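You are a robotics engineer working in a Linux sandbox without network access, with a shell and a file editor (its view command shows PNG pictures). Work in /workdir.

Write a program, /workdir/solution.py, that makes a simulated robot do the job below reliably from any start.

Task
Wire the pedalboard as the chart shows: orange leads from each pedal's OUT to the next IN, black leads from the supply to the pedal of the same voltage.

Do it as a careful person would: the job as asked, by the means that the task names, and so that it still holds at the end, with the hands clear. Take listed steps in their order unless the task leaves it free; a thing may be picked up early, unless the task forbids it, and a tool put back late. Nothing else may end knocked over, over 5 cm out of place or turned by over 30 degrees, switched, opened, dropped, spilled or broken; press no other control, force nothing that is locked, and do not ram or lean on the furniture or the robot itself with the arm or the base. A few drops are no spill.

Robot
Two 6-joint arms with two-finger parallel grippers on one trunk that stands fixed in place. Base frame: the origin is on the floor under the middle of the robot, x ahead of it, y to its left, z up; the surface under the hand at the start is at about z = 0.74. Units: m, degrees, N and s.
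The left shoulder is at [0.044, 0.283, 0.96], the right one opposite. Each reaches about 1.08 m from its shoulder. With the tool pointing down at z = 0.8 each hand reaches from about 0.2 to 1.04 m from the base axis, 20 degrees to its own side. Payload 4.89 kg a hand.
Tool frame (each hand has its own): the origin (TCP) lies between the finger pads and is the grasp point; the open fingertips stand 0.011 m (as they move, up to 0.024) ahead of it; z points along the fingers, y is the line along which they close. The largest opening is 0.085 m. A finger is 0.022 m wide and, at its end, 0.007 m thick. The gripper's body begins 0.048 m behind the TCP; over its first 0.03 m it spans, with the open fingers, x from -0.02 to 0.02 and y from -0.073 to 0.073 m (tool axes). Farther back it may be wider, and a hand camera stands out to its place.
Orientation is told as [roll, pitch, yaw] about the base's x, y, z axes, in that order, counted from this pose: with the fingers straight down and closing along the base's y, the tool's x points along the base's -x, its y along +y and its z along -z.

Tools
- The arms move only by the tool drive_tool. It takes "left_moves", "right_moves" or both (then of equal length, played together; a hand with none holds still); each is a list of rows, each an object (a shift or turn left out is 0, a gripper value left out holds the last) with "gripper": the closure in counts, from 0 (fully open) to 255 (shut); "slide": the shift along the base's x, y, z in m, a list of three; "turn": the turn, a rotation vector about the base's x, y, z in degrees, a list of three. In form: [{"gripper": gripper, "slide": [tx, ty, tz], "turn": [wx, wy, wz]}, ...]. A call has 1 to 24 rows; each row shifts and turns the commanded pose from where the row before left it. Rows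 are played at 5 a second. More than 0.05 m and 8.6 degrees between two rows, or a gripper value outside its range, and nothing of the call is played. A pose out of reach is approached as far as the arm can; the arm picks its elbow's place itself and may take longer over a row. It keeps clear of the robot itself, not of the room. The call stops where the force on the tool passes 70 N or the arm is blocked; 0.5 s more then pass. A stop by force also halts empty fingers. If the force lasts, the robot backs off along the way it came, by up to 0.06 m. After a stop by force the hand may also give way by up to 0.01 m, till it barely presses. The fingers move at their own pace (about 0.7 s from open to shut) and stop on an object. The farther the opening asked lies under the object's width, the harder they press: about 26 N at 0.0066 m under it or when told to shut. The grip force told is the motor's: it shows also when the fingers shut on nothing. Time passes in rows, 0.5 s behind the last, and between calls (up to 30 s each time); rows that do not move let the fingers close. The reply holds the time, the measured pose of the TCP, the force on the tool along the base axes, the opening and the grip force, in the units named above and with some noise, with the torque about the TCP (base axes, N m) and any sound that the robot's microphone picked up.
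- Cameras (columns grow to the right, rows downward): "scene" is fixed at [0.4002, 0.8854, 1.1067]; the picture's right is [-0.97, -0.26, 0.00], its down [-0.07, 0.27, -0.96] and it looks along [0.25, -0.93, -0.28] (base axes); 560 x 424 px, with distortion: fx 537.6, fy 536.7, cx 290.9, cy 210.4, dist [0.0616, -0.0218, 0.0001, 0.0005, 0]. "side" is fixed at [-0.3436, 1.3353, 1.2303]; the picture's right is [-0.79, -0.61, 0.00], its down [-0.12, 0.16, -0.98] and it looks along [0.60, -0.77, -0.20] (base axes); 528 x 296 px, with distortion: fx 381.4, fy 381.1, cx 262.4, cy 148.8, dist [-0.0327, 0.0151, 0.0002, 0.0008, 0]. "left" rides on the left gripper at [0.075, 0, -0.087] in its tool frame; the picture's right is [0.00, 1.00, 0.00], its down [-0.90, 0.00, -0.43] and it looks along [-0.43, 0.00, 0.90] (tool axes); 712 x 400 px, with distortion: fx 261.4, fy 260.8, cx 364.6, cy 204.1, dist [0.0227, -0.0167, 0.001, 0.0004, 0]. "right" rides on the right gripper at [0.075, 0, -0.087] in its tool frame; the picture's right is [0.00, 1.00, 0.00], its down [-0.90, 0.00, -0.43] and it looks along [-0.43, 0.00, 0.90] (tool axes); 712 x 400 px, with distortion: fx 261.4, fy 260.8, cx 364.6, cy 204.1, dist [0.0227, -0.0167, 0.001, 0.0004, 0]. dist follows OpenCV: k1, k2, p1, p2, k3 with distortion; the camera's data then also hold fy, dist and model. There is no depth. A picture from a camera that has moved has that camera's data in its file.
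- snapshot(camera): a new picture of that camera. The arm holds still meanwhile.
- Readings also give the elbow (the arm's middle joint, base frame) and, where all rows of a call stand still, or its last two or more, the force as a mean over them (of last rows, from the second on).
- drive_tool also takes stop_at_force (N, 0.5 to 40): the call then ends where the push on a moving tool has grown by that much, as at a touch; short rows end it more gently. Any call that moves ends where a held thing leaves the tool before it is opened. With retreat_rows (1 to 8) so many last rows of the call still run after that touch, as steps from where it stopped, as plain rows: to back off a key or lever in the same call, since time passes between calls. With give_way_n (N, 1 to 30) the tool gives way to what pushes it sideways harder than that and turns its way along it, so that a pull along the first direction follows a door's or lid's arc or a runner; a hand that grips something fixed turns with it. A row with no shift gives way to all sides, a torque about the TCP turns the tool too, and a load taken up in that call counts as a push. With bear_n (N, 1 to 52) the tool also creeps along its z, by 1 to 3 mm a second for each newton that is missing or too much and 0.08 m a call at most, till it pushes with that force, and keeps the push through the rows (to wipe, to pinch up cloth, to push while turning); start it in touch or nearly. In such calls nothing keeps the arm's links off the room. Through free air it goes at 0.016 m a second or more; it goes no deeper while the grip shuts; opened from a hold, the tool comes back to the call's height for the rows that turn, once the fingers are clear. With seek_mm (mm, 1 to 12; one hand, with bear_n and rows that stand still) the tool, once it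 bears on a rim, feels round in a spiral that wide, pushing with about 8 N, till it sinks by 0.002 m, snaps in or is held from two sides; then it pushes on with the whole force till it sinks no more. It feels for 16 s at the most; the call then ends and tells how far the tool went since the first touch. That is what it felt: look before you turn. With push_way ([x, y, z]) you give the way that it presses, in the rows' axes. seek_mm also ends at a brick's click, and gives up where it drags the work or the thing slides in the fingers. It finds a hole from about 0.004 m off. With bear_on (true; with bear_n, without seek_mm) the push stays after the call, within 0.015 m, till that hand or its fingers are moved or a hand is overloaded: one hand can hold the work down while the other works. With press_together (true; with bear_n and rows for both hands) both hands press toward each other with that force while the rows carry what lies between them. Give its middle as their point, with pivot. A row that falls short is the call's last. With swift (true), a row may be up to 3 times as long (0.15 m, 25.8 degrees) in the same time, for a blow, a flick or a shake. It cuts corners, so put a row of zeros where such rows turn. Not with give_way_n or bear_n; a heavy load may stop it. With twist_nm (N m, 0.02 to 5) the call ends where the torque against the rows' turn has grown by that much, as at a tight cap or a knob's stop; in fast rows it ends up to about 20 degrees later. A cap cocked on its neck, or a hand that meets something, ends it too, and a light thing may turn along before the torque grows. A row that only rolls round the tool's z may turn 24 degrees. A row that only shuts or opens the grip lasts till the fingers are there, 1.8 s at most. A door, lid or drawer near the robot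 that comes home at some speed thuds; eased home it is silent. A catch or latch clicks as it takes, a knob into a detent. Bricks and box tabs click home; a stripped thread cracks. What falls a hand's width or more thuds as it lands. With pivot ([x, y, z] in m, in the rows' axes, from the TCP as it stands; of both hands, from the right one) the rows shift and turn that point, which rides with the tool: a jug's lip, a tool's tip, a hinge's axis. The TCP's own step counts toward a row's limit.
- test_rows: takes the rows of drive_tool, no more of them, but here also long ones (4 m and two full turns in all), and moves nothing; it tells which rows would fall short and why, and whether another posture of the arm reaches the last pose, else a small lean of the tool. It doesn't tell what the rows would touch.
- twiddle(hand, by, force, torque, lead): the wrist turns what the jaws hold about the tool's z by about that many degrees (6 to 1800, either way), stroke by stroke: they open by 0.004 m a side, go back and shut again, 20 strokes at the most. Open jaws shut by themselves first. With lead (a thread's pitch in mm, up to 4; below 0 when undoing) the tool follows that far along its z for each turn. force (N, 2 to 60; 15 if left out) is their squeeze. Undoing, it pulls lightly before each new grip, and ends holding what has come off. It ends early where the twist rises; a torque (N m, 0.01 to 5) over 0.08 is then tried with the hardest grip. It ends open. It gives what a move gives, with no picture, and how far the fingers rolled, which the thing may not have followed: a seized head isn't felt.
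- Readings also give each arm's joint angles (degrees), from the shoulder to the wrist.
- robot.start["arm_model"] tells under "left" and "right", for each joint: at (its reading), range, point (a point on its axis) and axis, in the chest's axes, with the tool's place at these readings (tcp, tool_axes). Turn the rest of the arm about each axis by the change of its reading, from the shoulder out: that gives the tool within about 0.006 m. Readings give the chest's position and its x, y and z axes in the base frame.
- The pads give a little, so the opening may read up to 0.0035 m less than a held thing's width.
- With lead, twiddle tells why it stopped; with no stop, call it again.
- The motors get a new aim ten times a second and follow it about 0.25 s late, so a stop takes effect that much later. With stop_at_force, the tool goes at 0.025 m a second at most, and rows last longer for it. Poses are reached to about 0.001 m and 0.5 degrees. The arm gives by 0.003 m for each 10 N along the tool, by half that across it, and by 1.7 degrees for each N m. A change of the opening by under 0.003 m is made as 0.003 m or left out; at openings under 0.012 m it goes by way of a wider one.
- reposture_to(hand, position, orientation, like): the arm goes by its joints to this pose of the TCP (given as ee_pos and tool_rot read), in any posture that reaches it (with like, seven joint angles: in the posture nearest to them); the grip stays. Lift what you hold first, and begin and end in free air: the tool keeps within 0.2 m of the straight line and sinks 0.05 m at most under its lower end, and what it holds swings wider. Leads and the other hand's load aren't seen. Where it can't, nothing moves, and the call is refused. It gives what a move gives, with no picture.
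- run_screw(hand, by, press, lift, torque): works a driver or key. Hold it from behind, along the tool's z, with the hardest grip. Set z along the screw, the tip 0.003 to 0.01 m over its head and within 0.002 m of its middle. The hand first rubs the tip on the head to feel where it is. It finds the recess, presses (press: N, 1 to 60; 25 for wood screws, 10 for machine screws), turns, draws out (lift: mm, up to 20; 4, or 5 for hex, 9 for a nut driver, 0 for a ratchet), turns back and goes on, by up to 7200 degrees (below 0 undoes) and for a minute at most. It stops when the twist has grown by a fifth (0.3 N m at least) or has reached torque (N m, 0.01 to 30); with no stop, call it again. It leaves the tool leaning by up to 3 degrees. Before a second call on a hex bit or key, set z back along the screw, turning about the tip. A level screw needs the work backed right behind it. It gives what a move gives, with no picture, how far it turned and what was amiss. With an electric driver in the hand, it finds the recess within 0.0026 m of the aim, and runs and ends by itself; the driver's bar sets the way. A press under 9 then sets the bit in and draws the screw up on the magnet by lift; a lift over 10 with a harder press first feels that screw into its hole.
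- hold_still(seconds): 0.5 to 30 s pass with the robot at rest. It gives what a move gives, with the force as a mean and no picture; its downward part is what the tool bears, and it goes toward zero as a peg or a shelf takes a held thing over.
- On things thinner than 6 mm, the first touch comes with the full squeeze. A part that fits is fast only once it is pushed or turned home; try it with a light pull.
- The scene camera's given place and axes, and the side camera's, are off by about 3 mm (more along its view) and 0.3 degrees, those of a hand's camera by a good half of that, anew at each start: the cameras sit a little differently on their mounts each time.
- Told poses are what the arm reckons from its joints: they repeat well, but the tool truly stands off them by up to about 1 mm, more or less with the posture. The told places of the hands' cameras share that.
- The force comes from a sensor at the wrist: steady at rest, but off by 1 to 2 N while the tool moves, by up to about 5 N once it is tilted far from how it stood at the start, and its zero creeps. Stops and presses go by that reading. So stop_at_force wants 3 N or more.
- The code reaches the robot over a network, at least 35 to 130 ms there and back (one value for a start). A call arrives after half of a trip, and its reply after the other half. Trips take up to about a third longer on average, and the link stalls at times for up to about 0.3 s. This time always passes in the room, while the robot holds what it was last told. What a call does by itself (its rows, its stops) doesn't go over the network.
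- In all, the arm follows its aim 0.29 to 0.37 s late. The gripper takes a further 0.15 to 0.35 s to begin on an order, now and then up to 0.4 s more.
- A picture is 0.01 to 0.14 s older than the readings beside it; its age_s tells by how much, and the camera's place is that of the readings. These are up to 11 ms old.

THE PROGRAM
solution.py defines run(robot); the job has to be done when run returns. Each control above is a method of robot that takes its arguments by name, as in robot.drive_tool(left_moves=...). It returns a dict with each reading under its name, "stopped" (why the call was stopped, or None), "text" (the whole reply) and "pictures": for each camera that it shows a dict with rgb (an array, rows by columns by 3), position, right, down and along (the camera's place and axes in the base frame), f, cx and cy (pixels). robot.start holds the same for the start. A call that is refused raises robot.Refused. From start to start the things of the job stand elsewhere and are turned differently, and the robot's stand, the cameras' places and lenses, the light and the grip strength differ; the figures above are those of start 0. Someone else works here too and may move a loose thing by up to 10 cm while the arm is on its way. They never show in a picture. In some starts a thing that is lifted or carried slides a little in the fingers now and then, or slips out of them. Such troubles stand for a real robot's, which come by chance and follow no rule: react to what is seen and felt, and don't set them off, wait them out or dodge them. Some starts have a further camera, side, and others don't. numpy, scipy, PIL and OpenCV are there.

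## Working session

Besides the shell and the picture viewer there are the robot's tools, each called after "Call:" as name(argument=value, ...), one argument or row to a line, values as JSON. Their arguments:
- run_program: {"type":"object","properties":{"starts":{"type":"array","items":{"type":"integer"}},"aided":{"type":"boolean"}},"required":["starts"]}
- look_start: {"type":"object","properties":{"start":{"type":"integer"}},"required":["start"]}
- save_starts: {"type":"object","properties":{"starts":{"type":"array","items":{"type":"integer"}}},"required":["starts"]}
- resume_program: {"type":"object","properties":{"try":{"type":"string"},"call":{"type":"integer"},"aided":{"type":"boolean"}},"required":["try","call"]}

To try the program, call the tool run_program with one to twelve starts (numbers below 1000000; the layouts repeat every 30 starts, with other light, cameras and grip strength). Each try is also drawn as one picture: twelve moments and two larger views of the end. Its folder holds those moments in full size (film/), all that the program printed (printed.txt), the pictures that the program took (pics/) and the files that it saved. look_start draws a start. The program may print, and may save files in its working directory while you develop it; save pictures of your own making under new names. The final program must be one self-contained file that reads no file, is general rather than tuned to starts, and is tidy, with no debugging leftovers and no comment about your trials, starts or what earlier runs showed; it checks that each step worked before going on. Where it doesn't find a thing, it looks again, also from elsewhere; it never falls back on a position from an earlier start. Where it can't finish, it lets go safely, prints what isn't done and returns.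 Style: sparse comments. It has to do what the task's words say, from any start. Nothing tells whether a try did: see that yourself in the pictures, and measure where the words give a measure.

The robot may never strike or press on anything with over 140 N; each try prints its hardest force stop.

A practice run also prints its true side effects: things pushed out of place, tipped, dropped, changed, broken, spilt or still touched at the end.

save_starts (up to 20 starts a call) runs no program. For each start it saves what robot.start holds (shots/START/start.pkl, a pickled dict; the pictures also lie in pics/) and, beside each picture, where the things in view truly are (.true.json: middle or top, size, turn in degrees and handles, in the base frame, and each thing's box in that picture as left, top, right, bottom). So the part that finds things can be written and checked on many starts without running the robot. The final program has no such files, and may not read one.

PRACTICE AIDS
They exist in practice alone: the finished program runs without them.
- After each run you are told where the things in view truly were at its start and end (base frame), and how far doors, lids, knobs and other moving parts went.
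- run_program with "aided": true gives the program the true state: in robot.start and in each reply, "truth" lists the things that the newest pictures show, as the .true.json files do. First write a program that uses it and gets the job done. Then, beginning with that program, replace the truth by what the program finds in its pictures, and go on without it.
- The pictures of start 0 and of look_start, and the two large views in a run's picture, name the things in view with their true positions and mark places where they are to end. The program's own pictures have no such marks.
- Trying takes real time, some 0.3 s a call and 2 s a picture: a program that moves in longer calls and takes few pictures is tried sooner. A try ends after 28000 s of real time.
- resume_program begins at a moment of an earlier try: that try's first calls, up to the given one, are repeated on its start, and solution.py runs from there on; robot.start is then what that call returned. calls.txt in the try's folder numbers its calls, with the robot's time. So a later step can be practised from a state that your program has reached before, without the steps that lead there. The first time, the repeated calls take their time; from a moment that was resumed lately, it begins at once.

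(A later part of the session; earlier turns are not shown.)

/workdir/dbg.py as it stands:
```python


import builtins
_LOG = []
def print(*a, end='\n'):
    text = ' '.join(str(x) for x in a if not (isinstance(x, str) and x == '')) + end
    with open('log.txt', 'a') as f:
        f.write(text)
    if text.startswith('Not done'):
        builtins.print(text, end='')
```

```bash
cd /workdir && ls && wc -l vis.py arm.py dbg.py && cat vis.py
```

```text
arm.py
base.py
build.sh
coarse.py
dbg.py
exp1.py
exp2.py
exp3.py
pics
runs
shots
solution.py
start0
tmp
vis.py
  462 vis.py
  600 arm.py
   10 dbg.py
 1072 total
import itertools
from collections import Counter
from dataclasses import dataclass

import cv2
import numpy as np
from scipy import ndimage
from scipy.optimize import least_squares
from scipy.spatial import cKDTree
from scipy.spatial.transform import Rotation

UP = np.array([0.0, 0.0, 1.0])
TABLE = 0.74
JACK_HEIGHT = 0.036
JACK_PITCH = 0.031
PEDAL_HEIGHT = 0.058
PEDALS = {'FUZZ': 0.212, 'CHORUS': 0.106, 'SUPPLY': 0.0, 'ECHO': -0.106, 'AMP': -0.206}


def heading(angle):
    return np.stack([np.cos(angle), np.sin(angle), 0 * angle], -1)


def wrap(angle):
    return (angle + np.pi) % (2 * np.pi) - np.pi


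def project(pic, points):
    c = (np.asarray(points) - pic['position']) @ np.array([pic['right'], pic['down'], pic['along']]).T
    z = np.maximum(c[..., 2], 1e-3)
    x, y = c[..., 0] / z, c[..., 1] / z
    k1, k2, p1, p2, k3 = pic['dist']
    r2 = x * x + y * y
    d = 1 + r2 * (k1 + r2 * (k2 + r2 * k3))
    u = pic['f'] * (x * d + 2 * p1 * x * y + p2 * (r2 + 2 * x * x)) + pic['cx']
    v = pic['fy'] * (y * d + p1 * (r2 + 2 * y * y) + 2 * p2 * x * y) + pic['cy']
    return np.where(r2[..., None] < 3.2, np.stack([u, v], -1), -99.0)


def rectify(pic, points):
    return cv2.remap(pic['rgb'], project(pic, points).astype('f4'), None, cv2.INTER_LINEAR).astype('f4')


def find_board(pics):
    """Rough place of the middle of the row of jack faces, from the pedals' coloured tops."""
    res = 0.004
    x, y = np.meshgrid(np.arange(0.45, 1.05, res), np.arange(-0.65, 0.65, res), indexing='ij')
    tops = np.zeros((4,) + x.shape, 'f4')
    for pic in pics:
        r, g, b = np.moveaxis(rectify(pic, np.stack([x, y, 0 * x + TABLE + PEDAL_HEIGHT], -1)) + 4, -1, 0)
        tops = np.maximum(tops, np.array([
            (g < 0.42 * r) & (b > 0.55 * g) & (r > 60), (b > 1.35 * r) & (b > 1.1 * g) & (b > 50),
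            (g > 0.72 * r) & (b < 0.3 * g) & (r > 70), (g > 1.3 * r) & (g > 1.25 * b) & (g > 40)], 'f4'))
    tops = [cv2.blur(top, (24, 30)) for top in tops]
    best = (0.0, None)
    for yaw in np.radians(np.arange(-20, 20.1)):
        total = 0
        for top, pedal in zip(tops, ('FUZZ', 'CHORUS', 'ECHO', 'AMP')):
            step = PEDALS[pedal] / res
            shift = np.array([[1, 0, step * np.cos(yaw)], [0, 1, -step * np.sin(yaw)]])
            total = total + cv2.warpAffine(top, shift, top.shape[::-1], flags=cv2.WARP_INVERSE_MAP + 1)
        i = np.unravel_index(total.argmax(), total.shape)
        if total[i] > best[0]:
            best = (total[i], np.array([x[i] - 0.05 * np.cos(yaw), y[i] - 0.05 * np.sin(yaw), yaw]))
    return best


def jack_offset(pedal, slot):
    return PEDALS[pedal] + slot * JACK_PITCH


PLAIN_JACKS = np.array([jack_offset(pedal, slot) for pedal in ('FUZZ', 'CHORUS', 'ECHO') for slot in (1, 0, -1)]
                       + [jack_offset('AMP', 0)])


def disc(diameter):
    return cv2.getStructuringElement(cv2.MORPH_ELLIPSE, (diameter, diameter))


def at_board(pose, offset, front=0.0, height=JACK_HEIGHT):
    """Points told by their offset along the board and distance before its jacks; pose is (x, y, yaw)."""
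    x, y, yaw = pose
    cos, sin = np.cos(yaw), np.sin(yaw)
    return np.stack(np.broadcast_arrays(x - offset * sin - front * cos, y + offset * cos - front * sin, TABLE + height), -1)


def dark_spots(pic, pose, middle=0.0, span=0.3):
    """Offsets and heights of the round dark spots on the pedals' faces."""
    res = 0.0004
    offset, height = np.meshgrid(middle + np.arange(-span, span, res), np.arange(0.01, 0.062, res))
    value = rectify(pic, at_board(pose, offset, 0, height)).max(-1) + 8
    ground = cv2.morphologyEx(cv2.GaussianBlur(value, (0, 0), 1.5), cv2.MORPH_CLOSE, disc(37))
    dark = cv2.GaussianBlur(1 - value / ground, (0, 0), 6)
    spots = (dark == cv2.dilate(dark, disc(21))) & (dark > 0.25)
    return offset[spots], height[spots]


def fit_board(pics, rough):
    """Pose of the board from the jacks in pictures of its faces, and how many jacks agree with it."""
    def spots(pic, pose):
        offset, height = dark_spots(pic, pose)
        return cKDTree(np.vstack([project(pic, at_board(pose, offset, 0, height)), [1e3, 1e3]]))

    def misses(trees, pose, height):
        return np.concatenate([tree.query(project(pic, at_board(pose, PLAIN_JACKS, 0, height)))[0]
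                               for pic, tree in zip(pics, trees)], -1)

    steps = np.meshgrid(np.linspace(-0.024, 0.024, 25), np.linspace(-0.016, 0.016, 17), np.linspace(-0.07, 0.07, 21))
    poses = np.reshape(steps, (3, -1)) + rough[:, None]
    trees = [spots(pic, rough) for pic in pics]
    pose = poses[:, (np.minimum(misses(trees, poses[:, :, None], JACK_HEIGHT), 8) ** 2).sum(1).argmin()]
    trees = [spots(pic, pose) for pic in pics]
    fit = np.append(pose, JACK_HEIGHT)
    for limit in (8, 5, 3):
        near = misses(trees, fit[:3], fit[3]) < limit
        if near.sum() >= 5:
            fit = least_squares(lambda p: misses(trees, p[:3], p[3])[near], fit, loss='soft_l1', x_scale=1e-3).x
    return fit[:3], int((misses(trees, fit[:3], fit[3]) < 2.5).sum())


def board_print(pics, pose):
    """The pattern on the pedals' tops, 1 mm a cell, the left half from the first picture, the right from the second."""
    halves = []
    for pic, start in zip(pics[::-1], (-0.245, 0.005)):
        offset, front = np.meshgrid(start + np.arange(250) / 1000, np.arange(-85, 0) / 1000)
        shade = np.log(rectify(pic, at_board(pose, offset, front, PEDAL_HEIGHT)).mean(-1) + 20)
        halves.append(cv2.GaussianBlur(shade, (0, 0), 1.5) - cv2.GaussianBlur(shade, (0, 0), 8))
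    return np.hstack(halves)


def track_board(pattern, pics, pose):
    """The pose near this one at which the board's tops show the pattern, and how alike they then are."""
    steps = np.diag([0.001, 0.001, 0.004])
    for _ in range(8):
        seen = board_print(pics, pose)
        slopes = np.array([(board_print(pics, pose + step) - board_print(pics, pose - step)).ravel() / 2 for step in steps])
        change = np.linalg.lstsq(slopes.T, (pattern - seen).ravel(), rcond=None)[0]
        pose = pose + change @ steps
        if np.abs(change).max() < 0.1:
            break
    return pose, np.corrcoef(pattern.ravel(), seen.ravel())[0, 1]


def edge_place(profile):
    slope = ndimage.gaussian_filter1d(profile, 1.0, order=1)
    i = slope[1:-1].argmax() + 1
    a, b, c = slope[i - 1:i + 2]
    return i + 0.5 * (a - c) / min(a - 2 * b + c, -1e-6)


def finger_marks(pic):
    """Inner edges and ends of the wide open fingers, in focal lengths; nan where no bare wood lies behind."""
    x, y = np.meshgrid(np.arange(-15, 16) / 260, np.arange(-15, 16) / 260)

    def patch(u, v, side):
        rays = (side * (u - x))[..., None] * pic['right'] + (v + y)[..., None] * pic['down'] + pic['along']
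        rgb = rectify(pic, pic['position'] + rays)
        return rgb[..., 0] - rgb[..., 2], rgb[..., 0]

    marks = []
    for side in (-1, 1):
        warm, red = (a[7:24].mean(0) for a in patch(0.351, 0.275, side))
        i = edge_place(warm)
        inner = 0.351 - (i - 15) / 260
        bare = warm[-4:].min() > 0.4 * red[-4:].max()
        warm, red = (a[::-1, 10:21].mean(1) for a in patch(inner + 0.052, 0.15, side))
        end = 0.15 - (edge_place(warm) - 15) / 260
        marks += [side * inner if bare else np.nan, end if warm[-4:].min() > 0.4 * red[-4:].max() else np.nan]
    return marks


def mount_error(marks):
    """Where a hand camera sits against its told place, along its right, down and view axes."""
    left, left_end, right, right_end = marks
    depth = 0.0852 / (right - left)
    forward = 0.1233 - depth
    return np.array([-depth * (left + right) / 2, 0.01663 - (0.115 - forward) * (left_end + right_end) / 2, forward])


def ramp(x, low, high):
    return np.clip((x - low) / (high - low), 0, 1)


def box_corners(pose, offsets, fronts, heights):
    return at_board(pose, *np.transpose(list(itertools.product(offsets, fronts, heights))))


def wood_features(rgb, valid):
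    """Orange, black and metal, each from 0 to 1, judged against the surrounding table top."""
    r, g, b = np.moveaxis(cv2.GaussianBlur(rgb, (0, 0), 0.6) + 3, -1, 0)
    wood = valid & (r > 1.7 * b) & (g > 0.55 * r)
    if wood.sum() < 500:
        return np.zeros((3,) + valid.shape, 'f4')
    green, blue = np.median((g / r)[wood]), np.median((b / r)[wood])
    ground = cv2.morphologyEx(cv2.blur(np.where(valid, r, 0), (3, 3)), cv2.MORPH_CLOSE, np.ones((33, 33), 'u1'))
    level = r / np.maximum(ground, 1)
    orange = ramp(1 - g / r / green, 0.08, 0.33) * ramp(level, 0.35, 0.55)
    black = ramp(1 - level, 0.3, 0.65)
    metal = ramp(b / r / blue, 1.25, 1.9) * ramp(level, 0.25, 0.45)
    return np.array([orange, black, metal]) * valid


class TableView:
    """The table top as seen from straight above, 1 mm a cell, pieced together from hand-camera pictures."""
    RES = 0.001

    def __init__(self, pics, low, high, hidden=(), height=0.006):
        self.low, self.level = np.array(low[:2]), TABLE + height
        x, y = np.meshgrid(np.arange(low[0], high[0], self.RES), np.arange(low[1], high[1], self.RES), indexing='ij')
        points = np.stack([x, y, 0 * x + self.level], -1)
        self.maps = np.zeros((3,) + x.shape, 'f4')
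        self.rgb = np.zeros(x.shape + (3,), 'f4')
        nearest = np.full(x.shape, np.inf)
        for pic in pics:
            clear = np.zeros(pic['rgb'].shape[:2], 'u1')
            clear[2:int(pic['cy'] + 0.065 * pic['fy']), 2:-2] = 1
            uv = project(pic, points).astype('f4')
            valid = cv2.remap(clear, uv, None, cv2.INTER_NEAREST)
            eye = pic['position']
            for corners in hidden:
                shadow = eye + (corners - eye) * ((eye[2] - self.level) / (eye[2] - corners[:, 2:]))
                cells = np.round((shadow[:, 1::-1] - self.low[::-1]) / self.RES).astype('i4')
                cv2.fillConvexPoly(valid, cv2.convexHull(cells), 0)
            distance = np.where(valid, np.linalg.norm(points - eye, axis=-1), np.inf)
            better = distance < nearest
            rgb = cv2.remap(pic['rgb'], uv, None, cv2.INTER_LINEAR).astype('f4')
            self.maps[:, better] = wood_features(rgb, valid > 0)[:, better]
            self.rgb[better] = rgb[better]
            nearest = np.minimum(nearest, distance)
        self.seen = np.isfinite(nearest)
        self.eyes = np.array([pic['position'] for pic in pics])

    def at(self, image, points, outside=0.0):
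        cells = (points[..., :2] - self.low) / self.RES
        return ndimage.map_coordinates(image, [cells[..., 0], cells[..., 1]], order=1, cval=outside)

    def apparent(self, point):
        """Where a point above the table shows in this view."""
        eye = self.eyes[np.linalg.norm(self.eyes - point, axis=1).argmin()]
        return (eye + (point - eye) * (eye[2] - self.level) / (eye[2] - point[2]))[:2]

    def room(self, without=(), level=0.45):
        """Each cell's distance from anything on the table, leaving out strokes given as (points, half width)."""
        busy = (self.maps.max(0) > level).astype('u1')
        for points, half in without:
            cells = np.round((np.asarray(points) - self.low) / self.RES).astype('i4')[:, ::-1]
            cv2.polylines(busy, [cells], False, 0, int(2 * half / self.RES))
        busy = cv2.morphologyEx(busy, cv2.MORPH_OPEN, np.ones((2, 2), 'u1'))
        return ndimage.distance_transform_edt((busy == 0) & self.seen) * self.RES


ORANGE, BLACK, METAL = range(3)
WARMTH, TINT, LIGHT = range(3)


@dataclass(frozen=True)
class Kind:
    """A sort of lead. Lengths run along the plug from the middle of its body."""
    name: str
    colour: int
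    radius: float
    shoulder: float
    pin: float
    tail: float
    cable: float
    pattern: tuple
    edges: tuple


# A pattern lists areas as (feature, weight, from, to along the plug, from, to beside its axis) in mm.
# Edges are those that show on a plug in the fingers, as (signal, sign, along, above, beside) in mm; the tip is last.
PATCH = Kind('orange', ORANGE, 0.007, 0.016, 0.030, 0.026, 0.335, (
    (ORANGE, 1.0, -14, 14, 0, 5), (ORANGE, -0.5, -12, 12, 9, 13), (ORANGE, -0.2, 18, 24, 0, 5),
    (ORANGE, -0.2, -24, -18, 0, 5), (BLACK, 0.25, -23, -18, 0, 2), (METAL, 0.25, 20, 42, 0, 1.5)), (
    (WARMTH, -1, -26, 2.5, 0), (WARMTH, 1, -15.8, 3.5, 0), (TINT, -1, 15.85, 6.7, 0), (TINT, 1, 45.4, 2.3, 0)))
POWER = Kind('black', BLACK, 0.006, 0.014, 0.0095, 0.023, 0.345, (
    (BLACK, 1.0, -12, 12, 0, 4), (BLACK, -0.5, -12, 12, 8, 12), (BLACK, -0.4, 16, 24, 0, 4),
    (BLACK, 0.25, -28, -15, 0, 1), (BLACK, -0.2, -28, -17, 6, 9), (METAL, 0.25, 16, 22, 0, 1.5)), (
    (LIGHT, -1, -14, -4, 4.5), (LIGHT, 1, 14, 5.7, 0), (TINT, 1, 23, 2, 0)))


@dataclass(eq=False)
class Plug:
    kind: Kind
    place: np.ndarray
    yaw: float
    score: float = 1.3
    jack: float = None

    def outline(self):
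        kind = self.kind
        return [(self.point(np.array([-kind.tail + 0.008, kind.shoulder - 0.004])), kind.radius + 0.005),
                (self.point(np.array([-kind.tail - 0.008, kind.shoulder + kind.pin])), 0.007)]

    def point(self, along, beside=0.0):
        return (self.place + np.multiply.outer(along, heading(self.yaw)[:2])
                + np.multiply.outer(beside, heading(self.yaw + np.pi / 2)[:2]))


def plug_scores(view, kind, poses):
    ahead = heading(poses[:, 2])[:, None, :2]
    side = ahead[..., ::-1] * [-1, 1]
    total = 0
    for feature, weight, back, front, inner, outer in kind.pattern:
        beside = np.linspace(inner, outer, 3)
        s, t = np.reshape(np.meshgrid(np.linspace(back, front, 7), np.r_[beside, -beside]), (2, -1, 1)) / 1000
        total = total + weight * view.at(view.maps[feature], poses[:, None, :2] + s * ahead + t * side).mean(1)
    return total


def find_plugs(view, kind):
    thick = cv2.GaussianBlur(view.maps[kind.colour], (0, 0), 4)
    peaks = np.argwhere((thick == cv2.dilate(thick, disc(13))) & (thick > 0.55))
    slide, yaw = np.reshape(np.meshgrid(np.linspace(-0.012, 0.012, 7), np.arange(36) * np.pi / 18), (2, -1))
    nudges = np.reshape(np.meshgrid(*[(-1, 0, 1)] * 3), (3, -1)).T * [0.002, 0.002, 0.07]
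    found = []
    for peak in peaks[np.argsort(-thick[tuple(peaks.T)])][:60]:
        poses = np.column_stack([view.low + peak * view.RES + slide[:, None] * heading(yaw)[:, :2], yaw])
        for scale in (1, 1, 1, 0.5, 0.5, 0.25, 0.25, 0):
            scores = plug_scores(view, kind, poses)
            best = poses[scores.argmax()]
            poses = best + scale * nudges
        found.append(Plug(kind, best[:2], wrap(best[2]), scores.max()))
    plugs = []
    for plug in sorted(found, key=lambda p: -p.score):
        gaps = [np.linalg.norm(other.point(np.linspace(-0.02, 0.016, 10)) - plug.place, axis=1).min() for other in plugs]
        if plug.score > 0.8 and min(gaps, default=1) > 0.009:
            plugs.append(plug)
    return plugs


def crowded(view, plug):
    """Whether something lies where the fingers would come down beside a plug."""
    return bool(view.at(view.room(plug.outline(), 0.6), plug.point(np.array([-0.008, 0, 0.008]))).min() < 0.02)


def read_grip(pic, tcp, forward, down, kind, drop):
    """How a plug sits in the fingers: its middle's distance before and under the TCP, and its nose's tilt upward."""
    res = 0.0004
    along = np.arange(-0.06, 0.1, res)
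    profiles = []
    for signal, sign, _, _, beside in kind.edges:
        lanes = np.outer([-1, 1], beside + np.array([-0.5, 0, 0.5, 1])).reshape(-1, 1, 1) / 1000
        r, _, b = (rectify(pic, tcp + drop * down + along[:, None] * forward + lanes * pic['right']).mean(0) + 4).T
        profile = ndimage.gaussian_filter1d(sign * (r - b, (r - b) / (r + b), r + b)[signal], 1)
        profiles.append(profile / np.ptp(profile))
    eye = (pic['position'] - tcp) @ np.transpose([forward, down])
    ahead, above = np.array(kind.edges)[:, 2:4].T / 1000

    def shown(slide, depth, tilt):
        x = slide + ahead * np.cos(tilt) - above * np.sin(tilt)
        z = depth - ahead * np.sin(tilt) - above * np.cos(tilt)
        return eye[0] + (x - eye[0]) * (drop - eye[1]) / (z - eye[1])

    slide, tilt = np.reshape(np.meshgrid(np.linspace(-0.012, 0.012, 49), np.linspace(-0.3, 0.3, 31)), (2, -1, 1))
    cells = np.round((shown(slide, drop, tilt) - along[0]) / res).astype(int)
    fit = sum(ndimage.gaussian_filter1d(profile, 3, order=1)[i] for profile, i in zip(profiles, cells.T))
    edges = np.array([along[i - 7] + res * edge_place(profile[i - 7:i + 8])
                      for profile, i in zip(profiles, cells[fit.argmax()])])
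    rise, tilt = np.reshape(np.meshgrid(np.linspace(-0.008, 0.012, 101), np.linspace(-0.3, 0.3, 121)), (2, -1, 1))
    base = shown(0, drop - rise, tilt)
    gain = shown(1, drop - rise, tilt) - base
    slide = ((edges - base) / gain)[:, :-1].mean(1, keepdims=True)
    miss = base + slide * gain - edges
    doubts = np.column_stack([miss[:, -1] / 0.0006, rise / 0.0008, tilt / 0.02])
    best = (((miss[:, :-1] / 0.0002) ** 2).sum(1) + 2 * np.log1p(doubts ** 2).sum(1)).argmin()
    return slide[best, 0], drop - rise[best, 0], tilt[best, 0]


def find_cable(view, kind, place, yaw):
    """Place and heading of the stretch of cable near this one, or None."""
    aside, turn = np.reshape(np.meshgrid(np.linspace(-0.012, 0.012, 25), np.linspace(-0.5, 0.5, 21)), (2, -1))
    places = place + aside[:, None] * heading(yaw + np.pi / 2)[:2]
    lines = places[:, None] + np.linspace(-0.014, 0.014, 9)[:, None] * heading(yaw + turn)[:, None, :2]
    cover = view.at(cv2.GaussianBlur(view.maps[kind.colour], (0, 0), 1.2), lines).mean(1)
    best = (cover - 15 * abs(aside)).argmax()
    return (places[best], yaw + turn[best]) if cover[best] > 0.3 else None


def trace(view, start, ends):
    """Follows a plug's cable by beam search; gives (cost, path) for its ending at each of the ends, then its first part."""
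    kind, step = start.kind, 0.005
    own = ramp(cv2.GaussianBlur(view.maps[kind.colour], (0, 0), 1.2), 0.05, 0.55)
    covered = np.maximum(cv2.GaussianBlur(view.maps[1 - kind.colour], (0, 0), 1.2), ~view.seen)
    miss = 1 - np.maximum(own, 0.6 * covered)
    bends = np.array([0, 0.1, -0.1, 0.22, -0.22, 0.36, -0.36, 0.55, -0.55])
    paths = start.point(np.full(5, -kind.tail), np.linspace(-0.004, 0.004, 5))[:, None]
    yaws, costs = np.full(5, start.yaw + np.pi), np.zeros(5)
    best = [(np.inf, None)] * len(ends)
    for count in range(1, int(1.15 * kind.cable / step)):
        yaw = (yaws[:, None] + bends).ravel()
        parent = np.repeat(np.arange(len(yaws)), len(bends))
        move = step * heading(yaw)[:, :2]
        head = paths[parent, -1] + move
        cost = (costs[:, None] + 2.5 * bends ** 2).ravel()
        cost += (view.at(miss, head, 0.5) + view.at(miss, head - move / 2, 0.5)) / 2
        order = np.argsort(cost)
        cell = np.round(np.column_stack([head / 0.002, wrap(yaw) / 0.2])).astype('i8') @ [1 << 24, 1 << 12, 1]
        keep = order[np.sort(np.unique(cell[order], return_index=True)[1])[:400]]
        paths = np.concatenate([paths[parent[keep]], head[keep, None]], 1)
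        yaws, costs = yaw[keep], cost[keep]
        if count * step < 0.7 * kind.cable:
            first_part = paths[0]
        for i, end in enumerate(ends):
            gap = np.linalg.norm(paths[:, -1] - end.point(-kind.tail), axis=1)
            total = (costs + gap / 0.003 + 2 * wrap(yaws - end.yaw) ** 2
                     + ((count * step + gap - kind.cable) / 0.025) ** 2)
            if total.min() < best[i][0]:
                best[i] = (total.min(), paths[total.argmin()])
    return best + [first_part]


@dataclass(eq=False)
class Lead:
    ends: list
    cable: np.ndarray

    def other(self, plug):
        return next((end for end in self.ends if end is not plug), None)

    def cable_from(self, plug):
        return self.cable if plug is self.ends[0] else self.cable[::-1]

    def outline(self):
        return [stroke for end in self.ends for stroke in end.outline()] + [(self.cable, 0.006)]

    def crossed(self):
        line = np.vstack([self.ends[0].point(np.linspace(0.02, -0.02, 9)), self.cable,
                          self.ends[-1].point(np.linspace(-0.02, 0.02, 9))])
        return any(j - i > 15 for i, j in cKDTree(line).query_pairs(0.005))


def pair_up(view, plugs, count, before):
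    """The likeliest leads among these plugs, by their cables and by the pairs that were seen before."""
    traces = [trace(view, plug, plugs) for plug in plugs]
    options = {}
    for i, j in itertools.combinations(range(len(plugs)), 2):
        a, b = (i, j) if traces[i][j][0] < traces[j][i][0] else (j, i)
        cost, cable = traces[a][b]
        ends = [plugs[a], plugs[b]]
        stayed = max((sum(any(np.linalg.norm(end.place - old.place) < 0.015 for old in lead.ends) for end in ends)
                      for lead in before), default=0)
        apart = np.linalg.norm(ends[0].place - ends[1].place)
        cost = min(cost, 45 + 50 * apart) - 25 * (stayed == 2) + 100 * (apart > 0.42)
        options[i, j] = (cost, Lead(ends, cable))
    for i, plug in enumerate(plugs):
        options[i, i] = (75, Lead([plug], traces[i][-1]))

    def best(left, wanted):
        if not wanted or not left:
            return 150 * wanted + 1000 * sum(plugs[i].jack is not None for i in left), []
        i = left[0]
        cost, leads = best(left[1:], wanted)
        choices = [(cost + 1000 * (plugs[i].jack is not None), leads)]
        for j in left:
            cost, leads = best([k for k in left if k not in (i, j)], wanted - 1)
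            own, lead = options[i, j]
            doubt = sum(80 * max(1.15 - end.score, 0) for end in lead.ends)
            choices.append((cost + own + doubt, leads + [lead]))
        return min(choices, key=lambda choice: choice[0])

    return best(list(range(len(plugs))), count)[1]
```

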